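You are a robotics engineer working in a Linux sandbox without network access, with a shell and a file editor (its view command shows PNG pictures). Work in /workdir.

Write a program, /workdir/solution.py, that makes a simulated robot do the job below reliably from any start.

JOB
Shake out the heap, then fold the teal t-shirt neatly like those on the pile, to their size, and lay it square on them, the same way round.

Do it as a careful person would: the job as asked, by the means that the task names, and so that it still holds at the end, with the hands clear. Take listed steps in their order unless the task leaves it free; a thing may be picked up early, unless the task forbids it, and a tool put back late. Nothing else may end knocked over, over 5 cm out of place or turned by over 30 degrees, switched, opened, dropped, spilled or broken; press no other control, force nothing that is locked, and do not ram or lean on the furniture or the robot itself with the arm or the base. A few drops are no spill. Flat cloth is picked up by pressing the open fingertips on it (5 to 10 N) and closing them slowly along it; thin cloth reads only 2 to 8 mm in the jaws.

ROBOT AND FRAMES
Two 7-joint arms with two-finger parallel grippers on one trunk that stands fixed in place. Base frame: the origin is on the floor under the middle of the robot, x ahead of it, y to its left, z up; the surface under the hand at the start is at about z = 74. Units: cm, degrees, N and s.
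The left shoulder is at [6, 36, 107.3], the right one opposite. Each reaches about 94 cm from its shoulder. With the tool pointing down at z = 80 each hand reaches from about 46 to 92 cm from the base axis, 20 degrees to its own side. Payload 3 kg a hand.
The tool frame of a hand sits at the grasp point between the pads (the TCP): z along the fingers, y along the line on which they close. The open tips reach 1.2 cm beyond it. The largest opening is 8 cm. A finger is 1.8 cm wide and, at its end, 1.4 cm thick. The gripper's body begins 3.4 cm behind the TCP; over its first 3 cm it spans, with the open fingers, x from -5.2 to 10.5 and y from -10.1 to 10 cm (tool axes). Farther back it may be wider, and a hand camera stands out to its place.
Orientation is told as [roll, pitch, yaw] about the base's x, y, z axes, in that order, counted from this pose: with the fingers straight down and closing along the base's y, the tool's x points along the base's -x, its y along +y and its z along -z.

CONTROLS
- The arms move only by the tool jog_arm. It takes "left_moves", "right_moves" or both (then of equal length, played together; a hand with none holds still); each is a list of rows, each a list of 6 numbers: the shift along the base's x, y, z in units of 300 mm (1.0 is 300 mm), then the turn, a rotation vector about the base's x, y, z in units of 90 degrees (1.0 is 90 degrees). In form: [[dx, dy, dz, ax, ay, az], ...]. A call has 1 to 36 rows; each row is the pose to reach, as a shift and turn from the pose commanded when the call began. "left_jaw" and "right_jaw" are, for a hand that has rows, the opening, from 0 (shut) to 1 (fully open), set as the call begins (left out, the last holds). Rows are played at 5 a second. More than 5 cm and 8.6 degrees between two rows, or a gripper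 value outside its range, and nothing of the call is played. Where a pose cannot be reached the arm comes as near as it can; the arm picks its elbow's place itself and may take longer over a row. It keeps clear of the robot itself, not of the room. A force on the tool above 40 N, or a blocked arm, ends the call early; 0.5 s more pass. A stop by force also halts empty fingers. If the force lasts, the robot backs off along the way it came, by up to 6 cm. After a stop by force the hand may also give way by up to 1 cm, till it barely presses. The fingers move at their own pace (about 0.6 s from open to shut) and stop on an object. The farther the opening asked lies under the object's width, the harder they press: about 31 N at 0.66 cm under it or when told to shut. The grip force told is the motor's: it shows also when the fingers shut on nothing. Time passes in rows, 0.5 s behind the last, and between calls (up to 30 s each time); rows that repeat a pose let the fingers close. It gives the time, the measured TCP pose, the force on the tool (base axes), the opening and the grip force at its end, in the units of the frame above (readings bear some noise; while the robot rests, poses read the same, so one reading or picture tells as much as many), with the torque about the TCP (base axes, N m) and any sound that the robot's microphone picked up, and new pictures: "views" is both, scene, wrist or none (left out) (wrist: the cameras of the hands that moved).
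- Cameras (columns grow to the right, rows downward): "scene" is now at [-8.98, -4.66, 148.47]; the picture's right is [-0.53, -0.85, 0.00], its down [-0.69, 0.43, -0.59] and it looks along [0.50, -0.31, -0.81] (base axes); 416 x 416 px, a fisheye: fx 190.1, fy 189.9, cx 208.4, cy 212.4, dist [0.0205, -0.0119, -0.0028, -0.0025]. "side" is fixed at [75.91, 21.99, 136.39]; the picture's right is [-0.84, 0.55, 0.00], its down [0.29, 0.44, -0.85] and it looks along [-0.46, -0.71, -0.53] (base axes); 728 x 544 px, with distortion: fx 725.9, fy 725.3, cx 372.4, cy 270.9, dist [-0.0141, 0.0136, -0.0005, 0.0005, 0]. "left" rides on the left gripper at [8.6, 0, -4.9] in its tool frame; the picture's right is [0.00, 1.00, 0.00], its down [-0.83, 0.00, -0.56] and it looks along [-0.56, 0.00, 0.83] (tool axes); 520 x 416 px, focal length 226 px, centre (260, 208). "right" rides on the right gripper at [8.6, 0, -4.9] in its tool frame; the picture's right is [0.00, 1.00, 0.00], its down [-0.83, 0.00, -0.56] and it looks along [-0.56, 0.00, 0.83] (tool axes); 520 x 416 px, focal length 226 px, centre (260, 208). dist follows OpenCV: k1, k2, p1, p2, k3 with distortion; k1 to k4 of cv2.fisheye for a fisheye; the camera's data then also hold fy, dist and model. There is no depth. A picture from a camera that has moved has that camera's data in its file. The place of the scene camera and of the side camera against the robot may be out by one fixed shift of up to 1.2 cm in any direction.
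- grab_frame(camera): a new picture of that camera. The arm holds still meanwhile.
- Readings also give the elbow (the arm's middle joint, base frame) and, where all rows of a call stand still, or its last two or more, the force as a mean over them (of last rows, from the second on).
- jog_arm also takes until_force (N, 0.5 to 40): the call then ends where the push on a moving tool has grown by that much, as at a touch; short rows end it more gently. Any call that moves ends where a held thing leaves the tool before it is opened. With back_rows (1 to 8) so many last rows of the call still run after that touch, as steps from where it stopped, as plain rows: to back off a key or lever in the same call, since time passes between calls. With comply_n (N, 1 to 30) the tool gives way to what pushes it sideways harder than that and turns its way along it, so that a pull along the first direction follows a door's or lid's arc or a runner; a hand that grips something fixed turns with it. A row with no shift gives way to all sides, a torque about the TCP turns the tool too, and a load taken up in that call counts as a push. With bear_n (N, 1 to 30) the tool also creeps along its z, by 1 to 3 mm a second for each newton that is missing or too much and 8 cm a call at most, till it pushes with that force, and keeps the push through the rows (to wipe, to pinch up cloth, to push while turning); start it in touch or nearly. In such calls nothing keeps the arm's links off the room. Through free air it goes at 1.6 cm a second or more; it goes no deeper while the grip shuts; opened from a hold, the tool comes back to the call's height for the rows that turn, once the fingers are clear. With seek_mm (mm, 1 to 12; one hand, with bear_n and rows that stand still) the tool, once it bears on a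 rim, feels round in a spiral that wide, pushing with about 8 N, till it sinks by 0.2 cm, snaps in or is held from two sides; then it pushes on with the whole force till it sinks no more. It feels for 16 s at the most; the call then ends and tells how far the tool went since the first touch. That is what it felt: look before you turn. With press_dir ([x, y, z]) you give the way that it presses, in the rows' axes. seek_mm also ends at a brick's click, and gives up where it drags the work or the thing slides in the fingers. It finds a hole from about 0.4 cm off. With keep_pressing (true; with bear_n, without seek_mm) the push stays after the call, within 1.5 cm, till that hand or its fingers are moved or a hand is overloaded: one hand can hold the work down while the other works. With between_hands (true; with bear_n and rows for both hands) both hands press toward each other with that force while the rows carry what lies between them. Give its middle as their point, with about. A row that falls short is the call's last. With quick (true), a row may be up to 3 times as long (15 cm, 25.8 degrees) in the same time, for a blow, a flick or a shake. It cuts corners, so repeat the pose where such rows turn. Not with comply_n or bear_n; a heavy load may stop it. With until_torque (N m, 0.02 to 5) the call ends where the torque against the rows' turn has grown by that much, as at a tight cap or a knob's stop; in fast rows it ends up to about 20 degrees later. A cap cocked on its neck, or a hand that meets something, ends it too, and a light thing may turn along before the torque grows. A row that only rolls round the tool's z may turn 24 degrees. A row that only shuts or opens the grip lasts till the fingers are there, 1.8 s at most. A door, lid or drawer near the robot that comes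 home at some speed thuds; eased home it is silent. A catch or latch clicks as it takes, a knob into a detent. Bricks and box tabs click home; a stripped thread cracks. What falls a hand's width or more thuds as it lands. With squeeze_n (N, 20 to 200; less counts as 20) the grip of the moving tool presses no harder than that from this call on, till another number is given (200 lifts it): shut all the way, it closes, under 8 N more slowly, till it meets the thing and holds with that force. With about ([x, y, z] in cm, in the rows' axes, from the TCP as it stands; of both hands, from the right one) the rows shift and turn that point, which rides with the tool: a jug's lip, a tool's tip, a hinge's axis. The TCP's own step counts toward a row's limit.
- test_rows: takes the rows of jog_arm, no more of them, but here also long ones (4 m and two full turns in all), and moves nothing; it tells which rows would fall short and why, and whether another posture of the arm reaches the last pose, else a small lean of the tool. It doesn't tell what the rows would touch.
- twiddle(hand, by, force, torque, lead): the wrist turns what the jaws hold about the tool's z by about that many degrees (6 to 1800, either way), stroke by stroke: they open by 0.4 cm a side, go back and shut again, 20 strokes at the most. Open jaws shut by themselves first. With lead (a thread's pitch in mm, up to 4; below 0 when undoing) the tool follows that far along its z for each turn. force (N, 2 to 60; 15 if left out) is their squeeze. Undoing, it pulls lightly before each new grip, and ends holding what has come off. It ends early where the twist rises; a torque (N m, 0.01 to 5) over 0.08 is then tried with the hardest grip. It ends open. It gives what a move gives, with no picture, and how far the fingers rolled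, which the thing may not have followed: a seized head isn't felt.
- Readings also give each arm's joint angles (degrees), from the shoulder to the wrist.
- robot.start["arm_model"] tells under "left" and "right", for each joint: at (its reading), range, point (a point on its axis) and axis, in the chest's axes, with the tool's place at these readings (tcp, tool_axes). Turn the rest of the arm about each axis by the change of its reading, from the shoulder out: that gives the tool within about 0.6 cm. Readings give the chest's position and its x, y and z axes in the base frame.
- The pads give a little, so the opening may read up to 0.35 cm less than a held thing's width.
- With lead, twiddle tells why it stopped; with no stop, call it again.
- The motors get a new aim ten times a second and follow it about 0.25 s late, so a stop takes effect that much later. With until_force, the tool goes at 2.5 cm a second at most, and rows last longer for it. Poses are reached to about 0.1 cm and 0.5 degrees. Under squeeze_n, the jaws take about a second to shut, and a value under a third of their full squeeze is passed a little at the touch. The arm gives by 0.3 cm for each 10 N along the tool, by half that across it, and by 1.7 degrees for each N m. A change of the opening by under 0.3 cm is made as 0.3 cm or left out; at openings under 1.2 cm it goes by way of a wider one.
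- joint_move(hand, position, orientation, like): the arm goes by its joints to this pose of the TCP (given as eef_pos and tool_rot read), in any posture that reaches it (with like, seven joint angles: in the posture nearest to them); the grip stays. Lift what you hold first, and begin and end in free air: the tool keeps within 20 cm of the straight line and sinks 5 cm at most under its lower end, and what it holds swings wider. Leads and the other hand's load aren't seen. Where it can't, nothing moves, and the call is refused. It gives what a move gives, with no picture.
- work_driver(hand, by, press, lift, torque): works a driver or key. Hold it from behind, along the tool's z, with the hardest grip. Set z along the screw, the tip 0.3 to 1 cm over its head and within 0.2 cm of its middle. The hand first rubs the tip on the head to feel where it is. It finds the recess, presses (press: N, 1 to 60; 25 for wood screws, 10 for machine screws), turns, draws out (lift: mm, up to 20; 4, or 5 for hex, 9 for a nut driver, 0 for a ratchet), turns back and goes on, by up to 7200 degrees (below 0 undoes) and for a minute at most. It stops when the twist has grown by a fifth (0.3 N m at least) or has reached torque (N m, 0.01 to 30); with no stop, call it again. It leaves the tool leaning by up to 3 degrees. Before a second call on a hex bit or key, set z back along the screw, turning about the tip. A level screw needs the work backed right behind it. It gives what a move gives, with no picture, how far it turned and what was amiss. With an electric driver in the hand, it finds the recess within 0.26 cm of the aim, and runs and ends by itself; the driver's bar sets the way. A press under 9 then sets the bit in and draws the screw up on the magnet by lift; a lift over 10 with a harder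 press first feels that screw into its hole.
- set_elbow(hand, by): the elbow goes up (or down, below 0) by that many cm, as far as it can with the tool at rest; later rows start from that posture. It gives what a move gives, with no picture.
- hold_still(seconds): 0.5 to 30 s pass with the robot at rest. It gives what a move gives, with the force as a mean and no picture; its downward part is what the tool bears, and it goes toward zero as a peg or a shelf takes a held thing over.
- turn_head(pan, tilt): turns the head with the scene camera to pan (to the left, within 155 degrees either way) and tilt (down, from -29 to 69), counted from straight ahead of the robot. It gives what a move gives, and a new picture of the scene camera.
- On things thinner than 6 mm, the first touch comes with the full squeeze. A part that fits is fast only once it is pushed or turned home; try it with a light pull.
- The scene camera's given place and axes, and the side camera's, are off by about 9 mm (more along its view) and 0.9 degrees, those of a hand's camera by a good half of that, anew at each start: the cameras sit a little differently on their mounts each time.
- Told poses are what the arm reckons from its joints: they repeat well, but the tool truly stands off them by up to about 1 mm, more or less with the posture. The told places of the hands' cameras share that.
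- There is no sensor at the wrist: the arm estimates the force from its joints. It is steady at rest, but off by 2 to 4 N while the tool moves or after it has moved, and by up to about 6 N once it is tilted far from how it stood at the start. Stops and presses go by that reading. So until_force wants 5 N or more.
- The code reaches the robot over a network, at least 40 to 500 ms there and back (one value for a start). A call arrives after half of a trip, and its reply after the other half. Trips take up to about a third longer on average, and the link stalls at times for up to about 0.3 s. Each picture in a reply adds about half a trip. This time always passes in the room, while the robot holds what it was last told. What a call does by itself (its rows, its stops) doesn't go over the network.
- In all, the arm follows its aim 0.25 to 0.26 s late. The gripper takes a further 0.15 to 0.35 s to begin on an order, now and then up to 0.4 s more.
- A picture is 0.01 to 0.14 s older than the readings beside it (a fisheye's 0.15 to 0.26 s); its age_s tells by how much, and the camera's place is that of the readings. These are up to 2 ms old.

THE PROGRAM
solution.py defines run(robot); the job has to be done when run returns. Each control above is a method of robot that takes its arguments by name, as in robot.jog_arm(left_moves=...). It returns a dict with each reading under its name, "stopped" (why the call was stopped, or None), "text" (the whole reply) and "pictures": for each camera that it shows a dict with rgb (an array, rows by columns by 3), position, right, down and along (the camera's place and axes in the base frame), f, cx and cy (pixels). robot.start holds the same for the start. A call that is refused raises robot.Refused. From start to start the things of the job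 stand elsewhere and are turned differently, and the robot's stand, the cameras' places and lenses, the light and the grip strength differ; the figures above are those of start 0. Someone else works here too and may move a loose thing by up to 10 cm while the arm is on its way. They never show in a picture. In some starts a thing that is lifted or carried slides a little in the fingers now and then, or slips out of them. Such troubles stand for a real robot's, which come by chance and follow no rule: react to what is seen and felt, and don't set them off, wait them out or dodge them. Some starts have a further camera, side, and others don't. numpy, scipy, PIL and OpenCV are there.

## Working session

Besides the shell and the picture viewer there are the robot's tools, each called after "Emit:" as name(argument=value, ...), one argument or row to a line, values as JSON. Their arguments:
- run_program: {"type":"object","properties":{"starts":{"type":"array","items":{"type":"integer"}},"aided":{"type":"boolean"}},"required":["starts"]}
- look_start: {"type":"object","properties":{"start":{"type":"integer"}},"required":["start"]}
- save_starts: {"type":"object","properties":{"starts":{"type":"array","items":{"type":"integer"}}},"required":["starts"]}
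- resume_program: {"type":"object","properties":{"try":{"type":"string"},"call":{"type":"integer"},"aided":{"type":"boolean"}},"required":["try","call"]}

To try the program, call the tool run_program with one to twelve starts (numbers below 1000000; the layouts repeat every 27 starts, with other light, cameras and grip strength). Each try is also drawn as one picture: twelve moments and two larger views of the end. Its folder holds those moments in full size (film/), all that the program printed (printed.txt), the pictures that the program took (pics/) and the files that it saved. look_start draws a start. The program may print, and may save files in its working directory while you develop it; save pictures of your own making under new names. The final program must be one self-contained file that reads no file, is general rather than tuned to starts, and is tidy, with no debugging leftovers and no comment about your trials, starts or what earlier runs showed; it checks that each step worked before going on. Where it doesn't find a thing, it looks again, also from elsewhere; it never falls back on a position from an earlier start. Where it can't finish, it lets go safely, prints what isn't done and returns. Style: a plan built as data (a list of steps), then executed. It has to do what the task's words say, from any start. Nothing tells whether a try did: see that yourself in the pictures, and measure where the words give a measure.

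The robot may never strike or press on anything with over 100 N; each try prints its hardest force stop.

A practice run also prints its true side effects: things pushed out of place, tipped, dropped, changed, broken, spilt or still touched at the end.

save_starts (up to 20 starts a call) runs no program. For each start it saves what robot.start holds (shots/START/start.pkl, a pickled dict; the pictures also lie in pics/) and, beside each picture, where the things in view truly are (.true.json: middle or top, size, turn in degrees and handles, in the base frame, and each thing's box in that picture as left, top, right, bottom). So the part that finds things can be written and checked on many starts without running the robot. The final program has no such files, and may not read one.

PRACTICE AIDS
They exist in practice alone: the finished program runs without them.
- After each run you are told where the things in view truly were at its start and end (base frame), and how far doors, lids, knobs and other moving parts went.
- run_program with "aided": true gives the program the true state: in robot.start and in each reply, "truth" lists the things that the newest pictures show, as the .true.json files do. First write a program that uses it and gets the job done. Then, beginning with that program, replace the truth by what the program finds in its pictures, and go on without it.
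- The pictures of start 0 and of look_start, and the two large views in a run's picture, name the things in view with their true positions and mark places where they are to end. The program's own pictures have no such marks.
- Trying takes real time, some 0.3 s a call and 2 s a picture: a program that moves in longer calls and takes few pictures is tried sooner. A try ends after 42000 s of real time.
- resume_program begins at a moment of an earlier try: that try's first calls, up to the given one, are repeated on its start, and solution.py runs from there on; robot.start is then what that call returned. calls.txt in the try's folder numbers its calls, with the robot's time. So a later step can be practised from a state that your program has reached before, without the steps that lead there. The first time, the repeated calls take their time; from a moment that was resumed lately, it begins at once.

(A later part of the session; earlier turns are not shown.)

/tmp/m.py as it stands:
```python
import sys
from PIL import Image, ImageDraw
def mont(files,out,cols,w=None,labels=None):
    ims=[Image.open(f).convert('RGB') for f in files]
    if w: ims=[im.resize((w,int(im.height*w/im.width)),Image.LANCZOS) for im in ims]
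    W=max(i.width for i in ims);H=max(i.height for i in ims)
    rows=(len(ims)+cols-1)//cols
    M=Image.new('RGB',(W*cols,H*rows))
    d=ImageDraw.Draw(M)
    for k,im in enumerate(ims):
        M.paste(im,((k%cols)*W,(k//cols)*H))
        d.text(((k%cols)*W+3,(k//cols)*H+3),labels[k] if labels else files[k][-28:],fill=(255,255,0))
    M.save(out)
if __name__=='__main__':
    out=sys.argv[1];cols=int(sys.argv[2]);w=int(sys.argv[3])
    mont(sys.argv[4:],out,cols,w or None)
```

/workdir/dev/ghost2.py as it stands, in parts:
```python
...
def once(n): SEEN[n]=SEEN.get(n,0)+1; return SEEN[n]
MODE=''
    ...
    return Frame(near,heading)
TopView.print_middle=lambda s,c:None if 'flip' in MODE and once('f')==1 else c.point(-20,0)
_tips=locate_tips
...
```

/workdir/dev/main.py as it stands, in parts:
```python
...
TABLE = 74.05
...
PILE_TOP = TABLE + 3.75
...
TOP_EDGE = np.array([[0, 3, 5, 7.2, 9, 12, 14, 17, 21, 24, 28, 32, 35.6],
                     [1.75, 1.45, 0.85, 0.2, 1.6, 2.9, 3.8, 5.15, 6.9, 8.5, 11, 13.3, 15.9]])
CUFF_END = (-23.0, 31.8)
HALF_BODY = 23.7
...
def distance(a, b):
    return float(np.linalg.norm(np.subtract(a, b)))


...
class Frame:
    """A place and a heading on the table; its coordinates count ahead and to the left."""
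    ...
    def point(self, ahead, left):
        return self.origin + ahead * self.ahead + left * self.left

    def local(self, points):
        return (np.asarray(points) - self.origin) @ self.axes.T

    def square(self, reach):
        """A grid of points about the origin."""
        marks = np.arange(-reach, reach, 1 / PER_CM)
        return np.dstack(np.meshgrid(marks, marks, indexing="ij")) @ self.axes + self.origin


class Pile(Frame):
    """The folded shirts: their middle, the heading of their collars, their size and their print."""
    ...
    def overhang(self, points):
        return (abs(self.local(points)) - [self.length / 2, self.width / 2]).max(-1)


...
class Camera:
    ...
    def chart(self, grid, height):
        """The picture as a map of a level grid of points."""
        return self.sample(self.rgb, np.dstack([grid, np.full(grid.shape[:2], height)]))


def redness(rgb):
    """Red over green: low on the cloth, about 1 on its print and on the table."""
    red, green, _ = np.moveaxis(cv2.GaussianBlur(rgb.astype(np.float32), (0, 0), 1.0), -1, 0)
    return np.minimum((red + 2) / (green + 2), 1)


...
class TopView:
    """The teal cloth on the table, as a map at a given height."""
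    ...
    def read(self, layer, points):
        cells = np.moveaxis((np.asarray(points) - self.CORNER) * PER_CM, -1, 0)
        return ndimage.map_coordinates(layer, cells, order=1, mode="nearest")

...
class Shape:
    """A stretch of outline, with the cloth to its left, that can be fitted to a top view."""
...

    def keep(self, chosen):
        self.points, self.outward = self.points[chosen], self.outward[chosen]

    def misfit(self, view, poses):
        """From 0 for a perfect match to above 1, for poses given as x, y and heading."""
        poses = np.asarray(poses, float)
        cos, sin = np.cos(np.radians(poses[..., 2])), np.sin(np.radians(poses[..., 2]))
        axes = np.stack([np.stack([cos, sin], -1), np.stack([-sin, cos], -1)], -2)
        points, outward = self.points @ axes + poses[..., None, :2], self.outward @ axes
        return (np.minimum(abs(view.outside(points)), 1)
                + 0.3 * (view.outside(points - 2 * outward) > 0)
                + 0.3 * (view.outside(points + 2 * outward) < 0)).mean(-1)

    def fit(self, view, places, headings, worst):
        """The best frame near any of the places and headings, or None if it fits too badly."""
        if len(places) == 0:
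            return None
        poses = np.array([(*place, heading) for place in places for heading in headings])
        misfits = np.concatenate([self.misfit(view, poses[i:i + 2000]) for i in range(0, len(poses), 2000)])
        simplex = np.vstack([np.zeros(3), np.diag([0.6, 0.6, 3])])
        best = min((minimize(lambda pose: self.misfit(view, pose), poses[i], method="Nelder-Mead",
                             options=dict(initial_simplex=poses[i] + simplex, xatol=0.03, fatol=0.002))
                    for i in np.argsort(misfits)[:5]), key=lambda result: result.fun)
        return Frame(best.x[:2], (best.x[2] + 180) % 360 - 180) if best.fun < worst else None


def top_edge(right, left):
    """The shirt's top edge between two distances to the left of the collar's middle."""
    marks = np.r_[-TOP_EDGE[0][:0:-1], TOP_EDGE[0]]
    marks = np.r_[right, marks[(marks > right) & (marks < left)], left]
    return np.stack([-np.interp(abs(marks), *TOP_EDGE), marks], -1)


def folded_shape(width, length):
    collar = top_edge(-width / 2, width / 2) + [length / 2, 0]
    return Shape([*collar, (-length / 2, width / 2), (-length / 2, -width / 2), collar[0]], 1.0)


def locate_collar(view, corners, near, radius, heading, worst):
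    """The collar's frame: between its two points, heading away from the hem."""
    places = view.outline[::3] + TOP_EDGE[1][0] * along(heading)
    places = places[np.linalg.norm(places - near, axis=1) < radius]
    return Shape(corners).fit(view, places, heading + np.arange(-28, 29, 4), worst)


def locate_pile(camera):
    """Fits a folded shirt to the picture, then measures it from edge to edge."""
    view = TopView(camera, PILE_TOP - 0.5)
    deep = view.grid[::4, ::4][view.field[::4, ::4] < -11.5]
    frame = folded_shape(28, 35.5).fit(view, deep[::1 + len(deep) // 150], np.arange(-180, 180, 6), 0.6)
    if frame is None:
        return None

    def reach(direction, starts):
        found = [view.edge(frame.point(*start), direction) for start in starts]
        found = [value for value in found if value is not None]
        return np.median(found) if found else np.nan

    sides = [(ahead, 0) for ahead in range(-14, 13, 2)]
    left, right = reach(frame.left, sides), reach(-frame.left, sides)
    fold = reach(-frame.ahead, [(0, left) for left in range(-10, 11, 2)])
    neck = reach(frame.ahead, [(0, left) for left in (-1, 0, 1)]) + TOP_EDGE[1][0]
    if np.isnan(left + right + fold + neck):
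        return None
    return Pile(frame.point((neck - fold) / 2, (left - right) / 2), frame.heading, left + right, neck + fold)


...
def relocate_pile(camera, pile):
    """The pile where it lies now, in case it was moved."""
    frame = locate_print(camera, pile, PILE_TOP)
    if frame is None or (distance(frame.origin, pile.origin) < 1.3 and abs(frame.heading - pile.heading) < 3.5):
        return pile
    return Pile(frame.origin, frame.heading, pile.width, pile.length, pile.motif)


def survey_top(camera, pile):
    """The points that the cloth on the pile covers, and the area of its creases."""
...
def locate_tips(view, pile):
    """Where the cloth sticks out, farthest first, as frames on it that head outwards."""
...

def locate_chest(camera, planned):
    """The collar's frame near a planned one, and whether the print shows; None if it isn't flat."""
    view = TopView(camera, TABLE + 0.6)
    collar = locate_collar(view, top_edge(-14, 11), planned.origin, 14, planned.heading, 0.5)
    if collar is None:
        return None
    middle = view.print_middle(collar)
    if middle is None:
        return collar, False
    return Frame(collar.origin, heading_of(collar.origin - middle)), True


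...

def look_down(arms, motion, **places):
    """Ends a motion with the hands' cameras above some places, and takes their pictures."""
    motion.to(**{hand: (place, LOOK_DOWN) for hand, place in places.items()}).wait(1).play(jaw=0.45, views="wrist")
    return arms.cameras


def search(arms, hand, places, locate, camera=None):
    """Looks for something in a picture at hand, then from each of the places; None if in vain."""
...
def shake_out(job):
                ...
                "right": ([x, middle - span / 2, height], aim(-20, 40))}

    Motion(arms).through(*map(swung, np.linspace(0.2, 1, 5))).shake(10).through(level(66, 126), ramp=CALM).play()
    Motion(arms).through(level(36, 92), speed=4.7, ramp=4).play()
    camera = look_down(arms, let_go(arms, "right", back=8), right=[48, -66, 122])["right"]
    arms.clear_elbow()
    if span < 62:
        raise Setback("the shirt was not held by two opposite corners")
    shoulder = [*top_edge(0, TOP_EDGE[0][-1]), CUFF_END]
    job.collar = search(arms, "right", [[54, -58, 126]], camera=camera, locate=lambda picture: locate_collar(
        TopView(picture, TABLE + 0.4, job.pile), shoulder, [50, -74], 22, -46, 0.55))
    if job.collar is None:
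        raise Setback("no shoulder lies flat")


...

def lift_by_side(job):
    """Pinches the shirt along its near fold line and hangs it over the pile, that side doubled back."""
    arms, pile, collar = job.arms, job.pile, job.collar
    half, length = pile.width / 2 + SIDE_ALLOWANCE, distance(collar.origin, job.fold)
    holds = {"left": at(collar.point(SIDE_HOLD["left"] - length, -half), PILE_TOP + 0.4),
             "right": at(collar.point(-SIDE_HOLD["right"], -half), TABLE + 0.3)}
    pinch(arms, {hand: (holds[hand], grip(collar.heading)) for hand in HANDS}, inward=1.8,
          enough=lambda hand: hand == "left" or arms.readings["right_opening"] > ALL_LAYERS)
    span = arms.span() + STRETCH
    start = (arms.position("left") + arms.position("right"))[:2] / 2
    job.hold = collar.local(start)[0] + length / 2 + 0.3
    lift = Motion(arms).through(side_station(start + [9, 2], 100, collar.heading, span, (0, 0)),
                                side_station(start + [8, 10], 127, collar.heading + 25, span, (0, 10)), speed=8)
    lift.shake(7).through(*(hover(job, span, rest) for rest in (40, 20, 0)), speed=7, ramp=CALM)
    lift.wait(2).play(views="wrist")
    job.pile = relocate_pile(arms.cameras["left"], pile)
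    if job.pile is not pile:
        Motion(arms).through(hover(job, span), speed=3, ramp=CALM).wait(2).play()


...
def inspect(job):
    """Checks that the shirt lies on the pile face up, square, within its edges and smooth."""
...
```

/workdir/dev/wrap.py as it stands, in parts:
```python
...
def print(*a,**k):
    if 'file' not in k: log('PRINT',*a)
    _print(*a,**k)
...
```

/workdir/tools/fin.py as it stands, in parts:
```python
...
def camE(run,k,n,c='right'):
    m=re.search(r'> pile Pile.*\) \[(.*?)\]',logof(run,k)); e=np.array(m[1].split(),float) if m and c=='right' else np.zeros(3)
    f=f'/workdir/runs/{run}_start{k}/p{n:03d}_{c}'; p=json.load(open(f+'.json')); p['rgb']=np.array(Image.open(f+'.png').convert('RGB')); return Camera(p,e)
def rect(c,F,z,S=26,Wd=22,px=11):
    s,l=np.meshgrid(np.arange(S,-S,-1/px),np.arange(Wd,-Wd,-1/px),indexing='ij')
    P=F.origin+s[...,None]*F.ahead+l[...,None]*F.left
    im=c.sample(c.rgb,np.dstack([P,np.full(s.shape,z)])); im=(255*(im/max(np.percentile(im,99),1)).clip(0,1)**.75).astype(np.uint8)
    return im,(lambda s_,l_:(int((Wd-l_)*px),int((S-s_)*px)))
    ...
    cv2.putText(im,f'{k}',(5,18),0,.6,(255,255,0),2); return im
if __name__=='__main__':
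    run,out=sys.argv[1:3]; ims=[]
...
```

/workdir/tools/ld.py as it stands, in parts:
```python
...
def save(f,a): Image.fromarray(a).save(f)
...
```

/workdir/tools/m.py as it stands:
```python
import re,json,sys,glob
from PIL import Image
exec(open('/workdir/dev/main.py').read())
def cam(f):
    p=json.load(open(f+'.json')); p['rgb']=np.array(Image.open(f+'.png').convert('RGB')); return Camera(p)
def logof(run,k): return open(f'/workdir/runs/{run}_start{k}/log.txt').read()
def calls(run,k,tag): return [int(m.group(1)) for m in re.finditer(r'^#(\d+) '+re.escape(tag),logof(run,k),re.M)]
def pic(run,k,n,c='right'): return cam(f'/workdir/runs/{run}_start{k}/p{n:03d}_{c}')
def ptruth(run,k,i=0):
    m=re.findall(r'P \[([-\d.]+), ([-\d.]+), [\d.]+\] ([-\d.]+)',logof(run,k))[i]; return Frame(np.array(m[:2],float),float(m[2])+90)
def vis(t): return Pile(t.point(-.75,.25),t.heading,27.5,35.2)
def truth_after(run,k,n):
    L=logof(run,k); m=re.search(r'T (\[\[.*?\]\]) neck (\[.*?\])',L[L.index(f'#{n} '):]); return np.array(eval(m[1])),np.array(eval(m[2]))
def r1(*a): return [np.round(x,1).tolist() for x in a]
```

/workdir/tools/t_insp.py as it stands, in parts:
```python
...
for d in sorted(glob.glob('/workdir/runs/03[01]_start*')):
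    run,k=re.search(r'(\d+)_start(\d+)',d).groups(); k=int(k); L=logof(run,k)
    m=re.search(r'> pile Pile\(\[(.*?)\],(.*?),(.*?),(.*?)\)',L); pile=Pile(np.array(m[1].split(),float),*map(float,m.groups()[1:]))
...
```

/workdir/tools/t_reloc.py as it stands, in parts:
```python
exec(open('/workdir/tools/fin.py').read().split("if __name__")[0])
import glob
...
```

```bash
cd /workdir && cat > tools/t_reg.py <<'E'
exec(open('/workdir/tools/fin.py').read().split("if __name__")[0])
class A: pass
def fr(L,n,name):
    m=re.search(name+r"[ \[']*\(\[(.*?)\],(.*?)\)",L[L.index(f'#{n} '):]); return Frame(np.array(m[1].split(),float),float(m[2]))
for d in sorted(sum((glob.glob(f'/workdir/runs/{r}_start*') for r in sys.argv[1:]),[])):
    run,k=re.search(r'(\d+)_start(\d+)',d).groups(); k=int(k); L=logof(run,k); t=ptruth(run,k)
    P=[locate_pile(camE(run,k,n)) for n in (3,4)]; h,w,l=np.mean([(p.heading,p.width,p.length) for p in P],0)
    pile=Pile((P[0].origin+P[1].origin)/2,h,w,l); pile.motif=redness(camE(run,k,3).chart(pile.square(11),PILE_TOP))
    out=f'{run}/{k:2d} pile {np.round(t.local(pile.origin),1)} {h-t.heading:.1f} {w:.1f}x{l:.1f}'
    tips=locate_tips(TopView(camE(run,k,6),TABLE+.7,pile),pile); out+=f' tip {distance(tips[0].origin,fr(L,6,"locate_tips").origin):.1f}'
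    n=calls(run,k,'look_down<shake_out')[0]; c=locate_collar(TopView(camE(run,k,n),TABLE+.4,pile),[*top_edge(0,35.6),CUFF_END],[50,-74],22,-46,.55); o=fr(L,n,'locate_collar'); out+=f' sh {distance(c.origin,o.origin):.1f}'
    for tag in ('look_down<lay_sideways','look_down<fold_across'):
        n=calls(run,k,tag)[0]; o=fr(L,n,'locate_chest'); c,up=locate_chest(camE(run,k,n),Frame(o.origin+2,-95)); out+=f' ch {np.round(o.local(c.origin),1)} {c.heading-o.heading:.1f} {int(up)}'
    job=A(); job.arms=A(); job.first_pile=pile; job.pile=relocate_pile(camE(run,k,calls(run,k,'lift_by_side')[-1],'left'),pile); job.arms.cameras={'right':camE(run,k,calls(run,k,'look_down')[-1])}
    cl,cr=survey_top(job.arms.cameras['right'],job.pile); out+=f' | over {job.pile.overhang(cl).max():.1f} crease {cr:.1f} '
    try: inspect(job); out+='OK'
    except Setback as x: out+=str(x)
    print(out)
E
python tools/t_reg.py 030 031
cat > dev/v3.py <<'E'
PROFILE=True
E
./mk.sh dev/main.py dev/keys.py dev/wrap.py dev/ghost2.py dev/v3.py; python tools/fake2.py 7 | tail -5; grep -v "^      J" /tmp/dry/log.txt | cut -c1-150 | sed 's/F\[[^]]*\]//g' | tail -48
```

```text
030/ 0 pile [0. 0.] 0.2 27.3x35.5 tip 0.1 sh 0.1 ch [0.  0.1] 0.4 1 ch [-0.  -0.1] -0.4 1 | over 0.8 crease 0.3 OK
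030/ 1 pile [-0.1  0.2] -1.0 27.5x35.7 tip 0.1 sh 0.0 ch [-0.   0.2] 0.5 1 ch [-0. -0.] 0.0 1 | over 3.9 crease 0.8 the shirt overhangs the pile by 3.9 cm
030/13 pile [-0.1 -0. ] 0.0 27.5x35.6 tip 0.2 sh 0.3 ch [-0.1 -0.1] 0.4 1 ch [-0.1 -0. ] -0.3 1 | over 0.9 crease 1.9 OK
030/15 pile [0. 0.] 0.2 27.7x35.9 tip 0.0 sh 0.1 ch [-0.1  0.1] 0.6 1 ch [-0.1  0.1] 0.2 1 | over 0.7 crease 6.2 the shirt is creased
030/17 pile [0. 0.] -0.7 27.0x35.1 tip 0.2 sh 0.1 ch [-0.1 -0.1] 0.4 1 ch [-0.  -0.1] -0.6 1 | over 4.2 crease 3.1 the shirt overhangs the pile by 4.2 cm
030/18 pile [-0.2  0.1] 0.2 27.3x35.5 tip 0.2 sh 0.0 ch [-0.  -0.2] -0.5 1 ch [-0.1 -0.1] -0.1 1 | over 6.0 crease 5.1 the shirt overhangs the pile by 6.0 cm
030/19 pile [-0.   0.3] -0.5 27.5x35.6 tip 0.1 sh 0.2 ch [-0.  -0.2] 0.5 1 ch [-0.1  0.2] 0.3 1 | over 1.0 crease 1.5 OK
030/23 pile [0.1 0.2] -1.1 27.6x35.8 tip 0.0 sh 0.0 ch [0.  0.2] 0.2 1 ch [ 0.  -0.1] -0.2 1 | over 1.0 crease 5.8 the shirt is creased
030/ 3 pile [-0.  0.] -0.9 27.1x35.3 tip 0.0 sh 0.2 ch [-0.1 -0. ] 0.5 1 ch [-0.2 -0.1] -0.6 1 | over 1.1 crease 0.8 OK
030/ 4 pile [-0.1  0.1] -1.1 27.6x35.9 tip 0.1 sh 0.2 ch [-0.1  0.1] 0.6 1 ch [-0.2 -0. ] -0.1 1 | over 1.8 crease 0.0 OK
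030/ 7 pile [-0.1  0.1] -0.8 27.4x35.5 tip 0.2 sh 0.1 ch [-0.2  0.1] 1.0 1 ch [-0.1 -0.1] -0.1 1 | over 1.3 crease 7.9 the shirt is creased
030/ 9 pile [-0.1  0.2] -0.0 27.4x35.7 tip 0.2 sh 0.1 ch [-0.1 -0.1] 0.4 1 ch [0.  0.2] 0.4 1 | over 1.1 crease 14.6 the shirt is creased
031/ 1 pile [-0.2  0.1] -0.7 27.4x35.5 tip 0.2 sh 0.1 ch [0.  0.1] 0.4 1 ch [-0.1  0.1] 0.1 1 | over 1.5 crease 0.0 OK
031/13 pile [-0.1  0. ] -0.3 27.5x35.6 tip 0.2 sh 0.2 ch [0.  0.1] 1.0 1 ch [-0. -0.] 0.3 1 | over 2.0 crease 0.1 OK
031/15 pile [0. 0.] -0.2 27.7x35.9 tip 0.2 sh 0.0 ch [-0.1  0.1] 0.5 1 ch [-0.1  0.1] 0.2 1 | over 1.8 crease 2.5 OK
The shirt lies folded on the pile.
EXC
#20 pinch<spread t=48.8 w=0  | l [36.0, -18.0, 92.0]  o8.0 | r [56.34, -57.15, 93.0]  o8.0
#21 lay_sideways<spread t=54.0 w=0  | l [35.17, -11.75, 134.45]  o8.0 | r [19.77, -61.58, 129.35]  o8.0
#22 tauten<tauten t=56.8 w=0  | l [35.17, -11.75, 134.45]  o8.0 | r [18.3, -66.33, 128.86]  o8.0
  > tauten 57.4
#23 lay_sideways<spread t=62.0 w=0  | l [75.53, -9.43, 82.45]  o8.0 | r [72.07, -66.15, 84.16]  o8.0
#24 look_down<lay_sideways t=65.6 w=0  | l [40.0, 24.0, 116.0]  o8.0 | r [50.8, -59.12, 124.0]  o8.0
  > locate_collar ([ 55.5 -73.7],-95.0)
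  > locate_chest ['([ 55.5 -73.7],-95.0)', True]
STEP fold_across
#25 pinch<fold_across t=69.0 w=0  | l [39.27, -36.03, 93.0]  o8.0 | r [74.55, -40.12, 93.0]  o8.0
#26 pinch<fold_across t=71.4 w=0  | l [39.27, -36.03, 93.0]  o8.0 | r [74.55, -40.12, 93.0]  o8.0
#27 pinch<fold_across t=72.4 w=0  | l [39.27, -36.03, 93.0]  o8.0 | r [74.55, -40.12, 93.0]  o8.0
#28 fold_across t=75.6 w=0  | l [37.38, -49.67, 106.8]  o8.0 | r [74.14, -52.88, 106.8]  o8.0
#29 fold_across t=79.6 w=0  | l [40.63, -17.08, 82.8]  o8.0 | r [76.59, -20.22, 85.88]  o8.0
#30 look_down<fold_across t=83.8 w=0  | l [36.0, 14.0, 110.0]  o8.0 | r [61.59, -39.14, 120.0]  o8.0
  > locate_collar ([ 57.6 -50.8],-95.0)
  > locate_chest ['([ 57.6 -50.8],-95.0)', True]
STEP lift_by_side
#31 pinch<lift_by_side t=86.8 w=0  | l [46.46, -18.39, 90.46]  o8.0 | r [44.53, -40.46, 93.0]  o8.0
#32 pinch<lift_by_side t=89.2 w=0  | l [46.46, -18.39, 90.46]  o8.0 | r [44.53, -40.46, 93.0]  o8.0
#33 pinch<lift_by_side t=90.2 w=0  | l [46.46, -18.39, 90.46]  o8.0 | r [44.53, -40.46, 93.0]  o8.0
#34 lift_by_side t=96.2 w=0  | l [42.1, -25.1, 129.0]  o8.0 | r [65.24, -22.45, 129.0]  o8.0
  > locate_print ([ 55.6 -13.3],6.5)
  > relocate_pile Pile([ 55.63 -13.26],6.5,27.15,35.15)
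STEP lay_on_pile
#35 lay_on_pile t=100.2 w=0  | l [39.26, -0.26, 103.05]  o8.0 | r [62.4, 2.39, 103.05]  o8.0
#36 lay_on_pile t=103.8 w=0  | l [42.63, -26.19, 93.0]  o8.0 | r [64.97, -23.64, 93.0]  o8.0
#37 look_down<lay_on_pile t=108.4 w=0  | l [32.0, 24.0, 112.0]  o8.0 | r [57.63, -15.26, 118.0]  o8.0
STEP smooth
#38 smooth t=112.0 w=0  | l [32.0, 24.0, 112.0]  o8.0 | r [66.37, -22.88, 93.0]  o8.0
#39 smooth t=114.4 w=0  | l [32.0, 24.0, 112.0]  o8.0 | r [58.54, -23.77, 93.0]  o8.0
#40 smooth t=116.8 w=0  | l [32.0, 24.0, 112.0]  o8.0 | r [50.71, -24.67, 93.0]  o8.0
#41 smooth t=119.2 w=0  | l [32.0, 24.0, 112.0]  o8.0 | r [42.87, -25.56, 93.0]  o8.0
#42 smooth t=121.8 w=0  | l [32.0, 24.0, 112.0]  o8.0 | r [41.65, -14.86, 82.0]  o8.0
#43 smooth t=124.4 w=0  | l [32.0, 24.0, 112.0]  o8.0 | r [40.43, -4.15, 82.0]  o8.0
#44 smooth t=126.8 w=0  | l [32.0, 24.0, 112.0]  o8.0 | r [48.26, -3.26, 82.0]  o8.0
#45 smooth t=129.2 w=0  | l [32.0, 24.0, 112.0]  o8.0 | r [56.09, -2.36, 82.0]  o8.0
#46 smooth t=131.6 w=0  | l [32.0, 24.0, 112.0]  o8.0 | r [63.92, -1.47, 82.0]  o8.0
#47 look_down<smooth t=134.2 w=0  | l [32.0, 24.0, 112.0]  o8.0 | r [57.63, -15.26, 118.0]  o8.0
STEP inspect
PRINT The shirt lies folded on the pile.
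#48 profile t=137.0 w=0  | l [32.0, 24.0, 112.0]  o8.0 | r [58.7, -40.08, 93.0]  o8.0
#49 profile t=138.6 w=0  | l [32.0, 24.0, 112.0]  o8.0 | r [58.7, -40.08, 106.5]  o8.0
Traceback (most recent call last):
  File "<string>", line 1118, in run
AttributeError: 'Arms' object has no attribute 'last_truth'

PRINT EXCTraceback (most recent call last):
  File "/workdir/tools/t_reg.py", line 11, in <module>
    n=calls(run,k,'look_down<shake_out')[0]; c=locate_collar(TopView(camE(run,k,n),TABLE+.4,pile),[*top_edge(0,35.6),CUFF_END],[50,-74],22,-46,.55); o=fr(L,n,'locate_collar'); out+=f' sh {distance(c.origin,o.origin):.1f}'
                                                                                                                                                                                                     ^^^^^^^^
AttributeError: 'NoneType' object has no attribute 'origin'
```

```bash
cd /workdir && sed -i 's/view = TopView(camera, PILE_TOP - 0.5)/view = TopView(camera, PILE_TOP - 0.7)/' dev/main.py && sed -n '/^#17 /,/^#19 /p' runs/031_start17/log.txt | cut -c1-200; cat > tools/t_sh.py <<'E'
exec(open('/workdir/tools/fin.py').read().split("if __name__")[0])
ims=[]
for d in sorted(sum((glob.glob(f'/workdir/runs/{r}_start*') for r in sys.argv[2:]),[])):
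    run,k=re.search(r'(\d+)_start(\d+)',d).groups(); k=int(k); L=logof(run,k); t=ptruth(run,k); pile=Pile(t.origin,t.heading,27.6,35.7)
    for n in calls(run,k,'look_down<shake_out'):
        C=[*top_edge(0,35.6),CUFF_END]; cam_=camE(run,k,n); v=TopView(cam_,TABLE+.4,pile); c=locate_collar(v,C,[50,-74],22,-46,2); S=Shape(C)
        if c is None: continue
        mis=S.misfit(v,[*c.origin,c.heading]); F=Frame([52,-62],0); im,xy=rect(cam_,F,74.4,28,36,4); im=im.copy()
        for p in S.points@c.axes+c.origin: cv2.circle(im,xy(*F.local(p)),1,(255,0,0),-1)
        cv2.putText(im,f'{run}/{k}#{n} {mis:.2f} {c.heading:.0f}',(3,14),0,.5,(0,0,0),1); ims.append(im)
while len(ims)%6: ims.append(ims[0]*0)
Image.fromarray(np.vstack([np.hstack(ims[i:i+6]) for i in range(0,len(ims),6)])).save(sys.argv[1])
E
python tools/t_sh.py /tmp/n11.png 030 031
```

```text
#17 look_down<shake_out t=53.6 w=273  | l [35.98, -17.98, 92.03] F[-0.2, 0.0, -0.3] o0.32 | r [48.0, -65.99, 121.96] F[1.3, 0.7, 0.5] o3.64
      J [41.1, 21.8, 23.9, 135.0, 20.5, -16.2, -26.4] e[ 18.  21. 134.] [-34.2, 0.4, 2.2, 94.4, -8.4, 97.9, -32.2] e[ 13. -41. 139.]
    T [[34.9, -14.8, 89.3], [46.2, -43.4, 74.2], [51.4, -79.3, 74.8], [64.6, -43.1, 74.1]] neck [44.2, -74.1, 74.2] open 0.38 top 94.6 corners [[34.7, -80.1, 74.1], [50.5, -80.1, 74.8], [65.3, -40.5, 
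    P [57.9, -9.8, 76.9] -99.0
  > locate_collar None
#18 look_down<shake_out t=55.6 w=128  | l [36.0, -17.95, 92.03] F[-0.3, -0.2, -1.0] o0.32 | r [54.04, -58.01, 126.03] F[2.1, 1.4, 0.7] o3.64
      J [41.0, 21.8, 24.0, 135.0, 20.5, -16.3, -26.4] e[ 18.  21. 134.] [-28.4, 5.8, 6.7, 81.3, -6.3, 107.1, -22.8] e[ 16. -40. 138.]
    T [[34.9, -14.8, 89.3], [46.2, -43.4, 74.2], [51.4, -79.3, 74.8], [64.6, -43.1, 74.1]] neck [44.2, -74.1, 74.2] open 0.38 top 94.6 corners [[34.7, -80.1, 74.1], [50.5, -80.1, 74.8], [65.3, -40.5, 
    P [57.9, -9.8, 76.9] -99.0
  > locate_collar ([ 43.7 -78.3],-55.2)
STEP spread
#19 pinch<spread t=58.6 w=207  | l [36.0, -17.97, 92.03] F[-0.7, 0.2, -1.2] o0.32 | r [53.91, -61.43, 76.28] F[1.6, 0.5, 0.8] o7.99
```

View /tmp/n11.png

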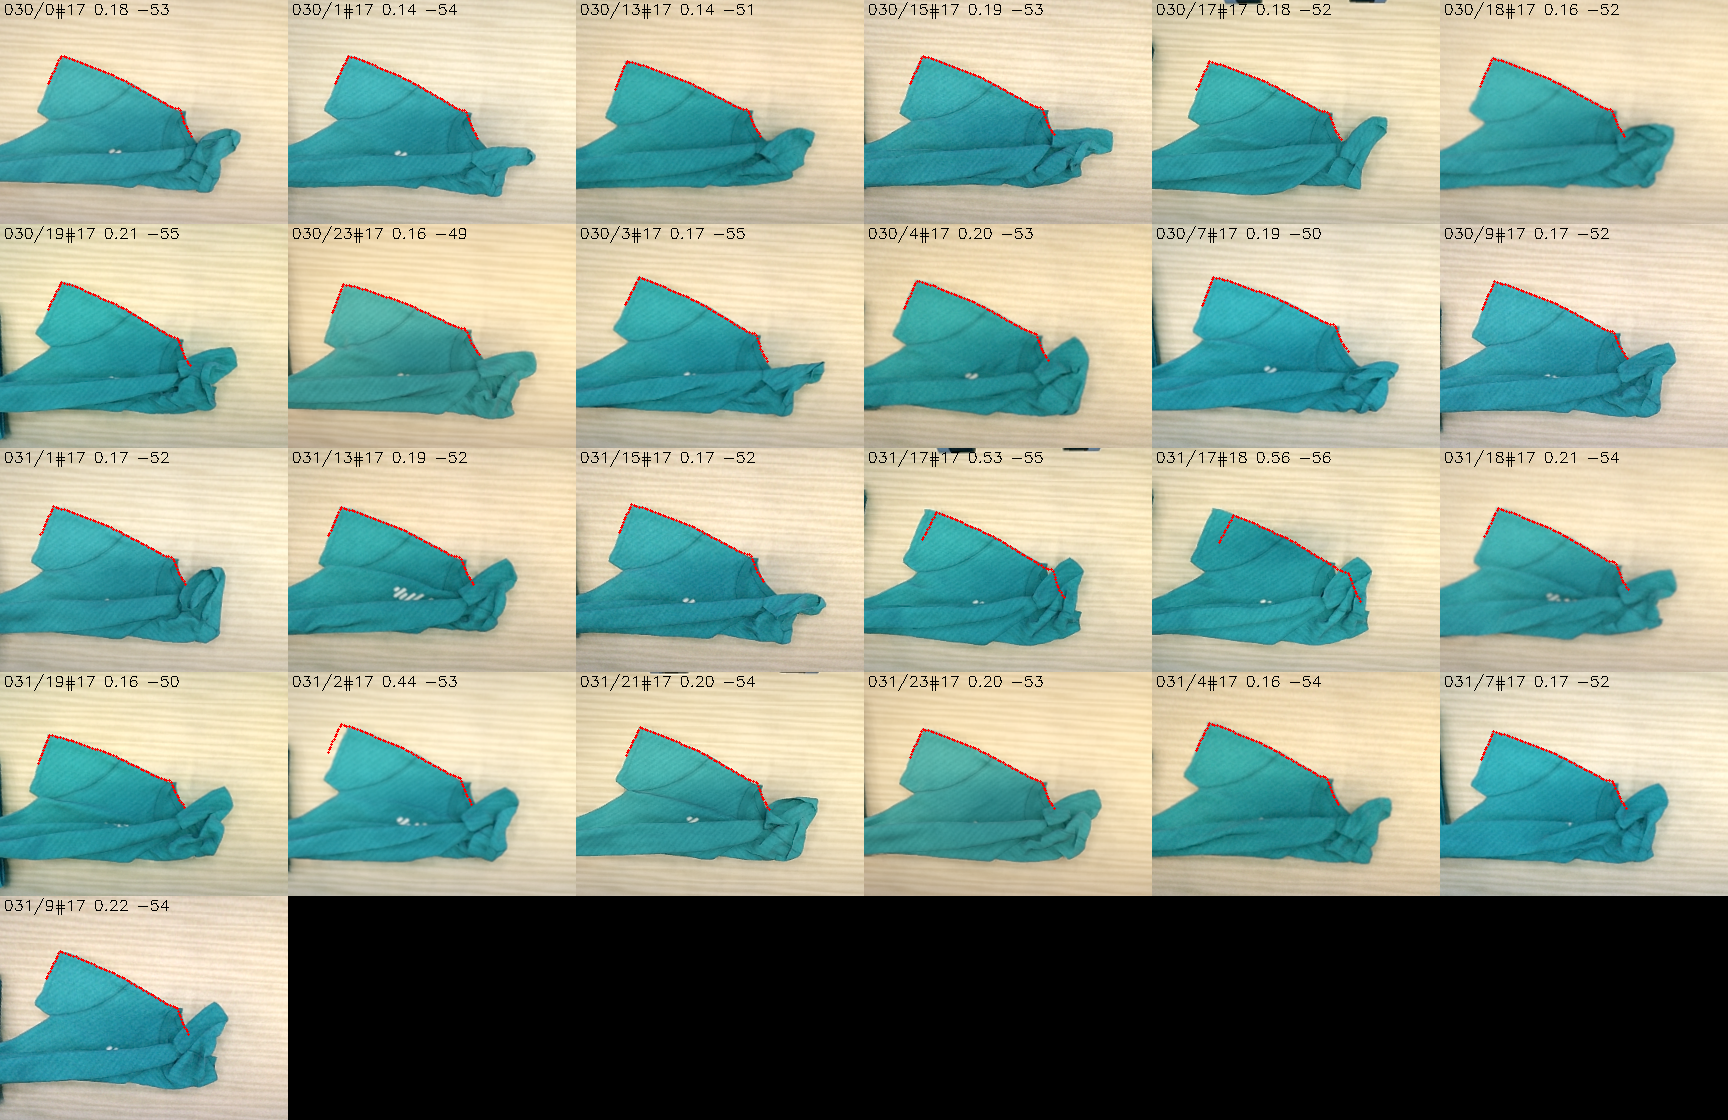

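```bash
cd /workdir && python - <<'E'
s=open('dev/main.py').read()
def rep(a,b):
    global s
    assert s.count(a)==1,(a,s.count(a))
    s=s.replace(a,b)
def between(a,b,new):
    global s
    assert s.count(a)==1,(a,s.count(a)); i=s.index(a); j=s.index(b,i)
    s=s[:i]+new+s[j:]
between("    def keep(self, chosen):","    def misfit","")
rep('''    def fit(self, view, places, headings, worst):
        """The best frame near any of the places and headings, or None if it fits too badly."""
        if len(places) == 0:
            return None
        poses = np.array([(*place, heading) for place in places for heading in headings])
''','''    def fit(self, view, poses, worst):
        """The best frame near any of the poses, or None if it fits too badly."""
        if not poses:
            return None
        poses = np.array(poses)
''')
between("def locate_collar(","def locate_pile(",'''def locate_collar(view, corners, anchor, expected, radius):
    """The collar's frame, between its two points and heading away from the hem.

    It is found by a stretch of the shirt's outline, of which the anchor point has to show.
    """
    poses = []
    for heading in expected.heading + np.arange(-28, 29, 4):
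        places = view.outline[::2] - Frame((0, 0), heading).point(*anchor)
        poses += [(*place, heading) for place in places[np.linalg.norm(places - expected.origin, axis=1) < radius]]
    return Shape(corners).fit(view, poses, 0.5)


def locate_shoulder(camera, pile):
    """The collar's frame of the shaken shirt, by the sleeve that lies flat; None if none does."""
    edge = top_edge(10, TOP_EDGE[0][-1])
    view = TopView(camera, TABLE + 0.4, pile)
    return locate_collar(view, [*edge, *UNDER_ARM], edge[-1], Frame([48, -75], -52), 22)


''')
rep("CUFF_END = (-23.0, 31.8)","UNDER_ARM = [(-28.2, 29.0), (-26.9, 26.4)]      # the outline on from there, in the collar's frame")
rep('''    frame = folded_shape(28, 35.5).fit(view, deep[::1 + len(deep) // 150], np.arange(-180, 180, 6), 0.6)
''','''    poses = [(*place, heading) for place in deep[::1 + len(deep) // 150] for heading in range(-180, 180, 6)]
    frame = folded_shape(28, 35.5).fit(view, poses, 0.6)
''')
rep("locate_collar(view, top_edge(-14, 11), planned.origin, 14, planned.heading, 0.5)","locate_collar(view, top_edge(-14, 11), (-TOP_EDGE[1][0], 0), planned, 14)")
between("    shoulder = [*top_edge(0, TOP_EDGE[0][-1]), CUFF_END]","    if job.collar is None:",'''    job.collar = search(arms, "right", [[54, -58, 126]], lambda picture: locate_shoulder(picture, job.pile), camera)
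''')
open('dev/main.py','w').write(s)
g=open('dev/ghost2.py').read()
i=g.index("def locate_collar("); j=g.index("TopView.print_middle")
g=g[:i]+'''def locate_collar(view,corners,anchor,expected,radius):
    if radius==22: return None if 'over' in MODE and once('d')<=2 else Frame([48,-75],-49)
    return expected
'''+g[j:]
open('dev/ghost2.py','w').write(g)
t=open('tools/t_sh.py').read()
t=t.replace("C=[*top_edge(0,35.6),CUFF_END]","C=[*top_edge(10,35.6),*UNDER_ARM]").replace("c=locate_collar(v,C,[50,-74],22,-46,2)","c=locate_shoulder(cam_,pile)").replace("        if c is None: continue\n","        if c is None: print(run,k,n,'none'); continue\n        nk=truth_after(run,k,n)[1]; print(run,k,np.round(c.local(nk[:2]),1),end='; ')\n")
open('tools/t_sh.py','w').write(t)
t=open('tools/t_reg.py').read()
t=t.replace("c=locate_collar(TopView(camE(run,k,n),TABLE+.4,pile),[*top_edge(0,35.6),CUFF_END],[50,-74],22,-46,.55)","c=locate_shoulder(camE(run,k,n),pile)")
open('tools/t_reg.py','w').write(t)
E
python tools/t_sh.py /tmp/n12.png 030 031; echo; python tools/t_reg.py 031
```

```text
030 0 [-2.  -1.3]; 030 1 [-1.7 -0.4]; 030 13 [-1.6 -0.5]; 030 15 [-1.8 -1.2]; 030 17 [-2.1 -0.5]; 030 18 [-1.8 -0.6]; 030 19 [-1.5 -0.7]; 030 23 [-1.7 -1. ]; 030 3 [-2.  -0.7]; 030 4 [-1.9 -1.5]; 030 7 [-2.5 -0.8]; 030 9 [-1.6 -0.8]; 031 1 [-1.7 -0.8]; 031 13 [-2.1 -1.3]; 031 15 [-1.7 -1.2]; 031 17 [-1.9 -0.1]; 031 17 [-2.  -0.6]; 031 18 [-2.3 -1.3]; 031 19 [-1.8 -1.4]; 031 2 [-1.9 -1. ]; 031 21 [-2.6 -1.2]; 031 23 [-1.5 -0.6]; 031 4 [-1.2 -0.6]; 031 7 [-2.1 -1. ]; 031 9 [-1.4 -0.8]; 
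031/ 1 pile [-0.1  0.2] -0.3 27.4x35.8 tip 0.2 sh 0.2 ch [0.  0.1] 0.4 1 ch [-0.1  0.1] 0.1 1 | over 1.4 crease 0.0 OK
031/13 pile [-0.1  0. ] -0.1 27.5x35.8 tip 0.2 sh 0.2 ch [0.  0.1] 1.0 1 ch [-0.  0.] 0.4 1 | over 1.8 crease 0.1 OK
031/15 pile [-0.   0.1] -0.4 27.9x36.1 tip 0.2 sh 0.2 ch [-0.1  0.1] 0.5 1 ch [-0.1  0.1] 0.2 1 | over 1.7 crease 2.6 OKTraceback (most recent call last):
  File "/workdir/tools/t_reg.py", line 13, in <module>
    n=calls(run,k,tag)[0]; o=fr(L,n,'locate_chest'); c,up=locate_chest(camE(run,k,n),Frame(o.origin+2,-95)); out+=f' ch {np.round(o.local(c.origin),1)} {c.heading-o.heading:.1f} {int(up)}'
                                                     ^^^^
TypeError: cannot unpack non-iterable NoneType object
```

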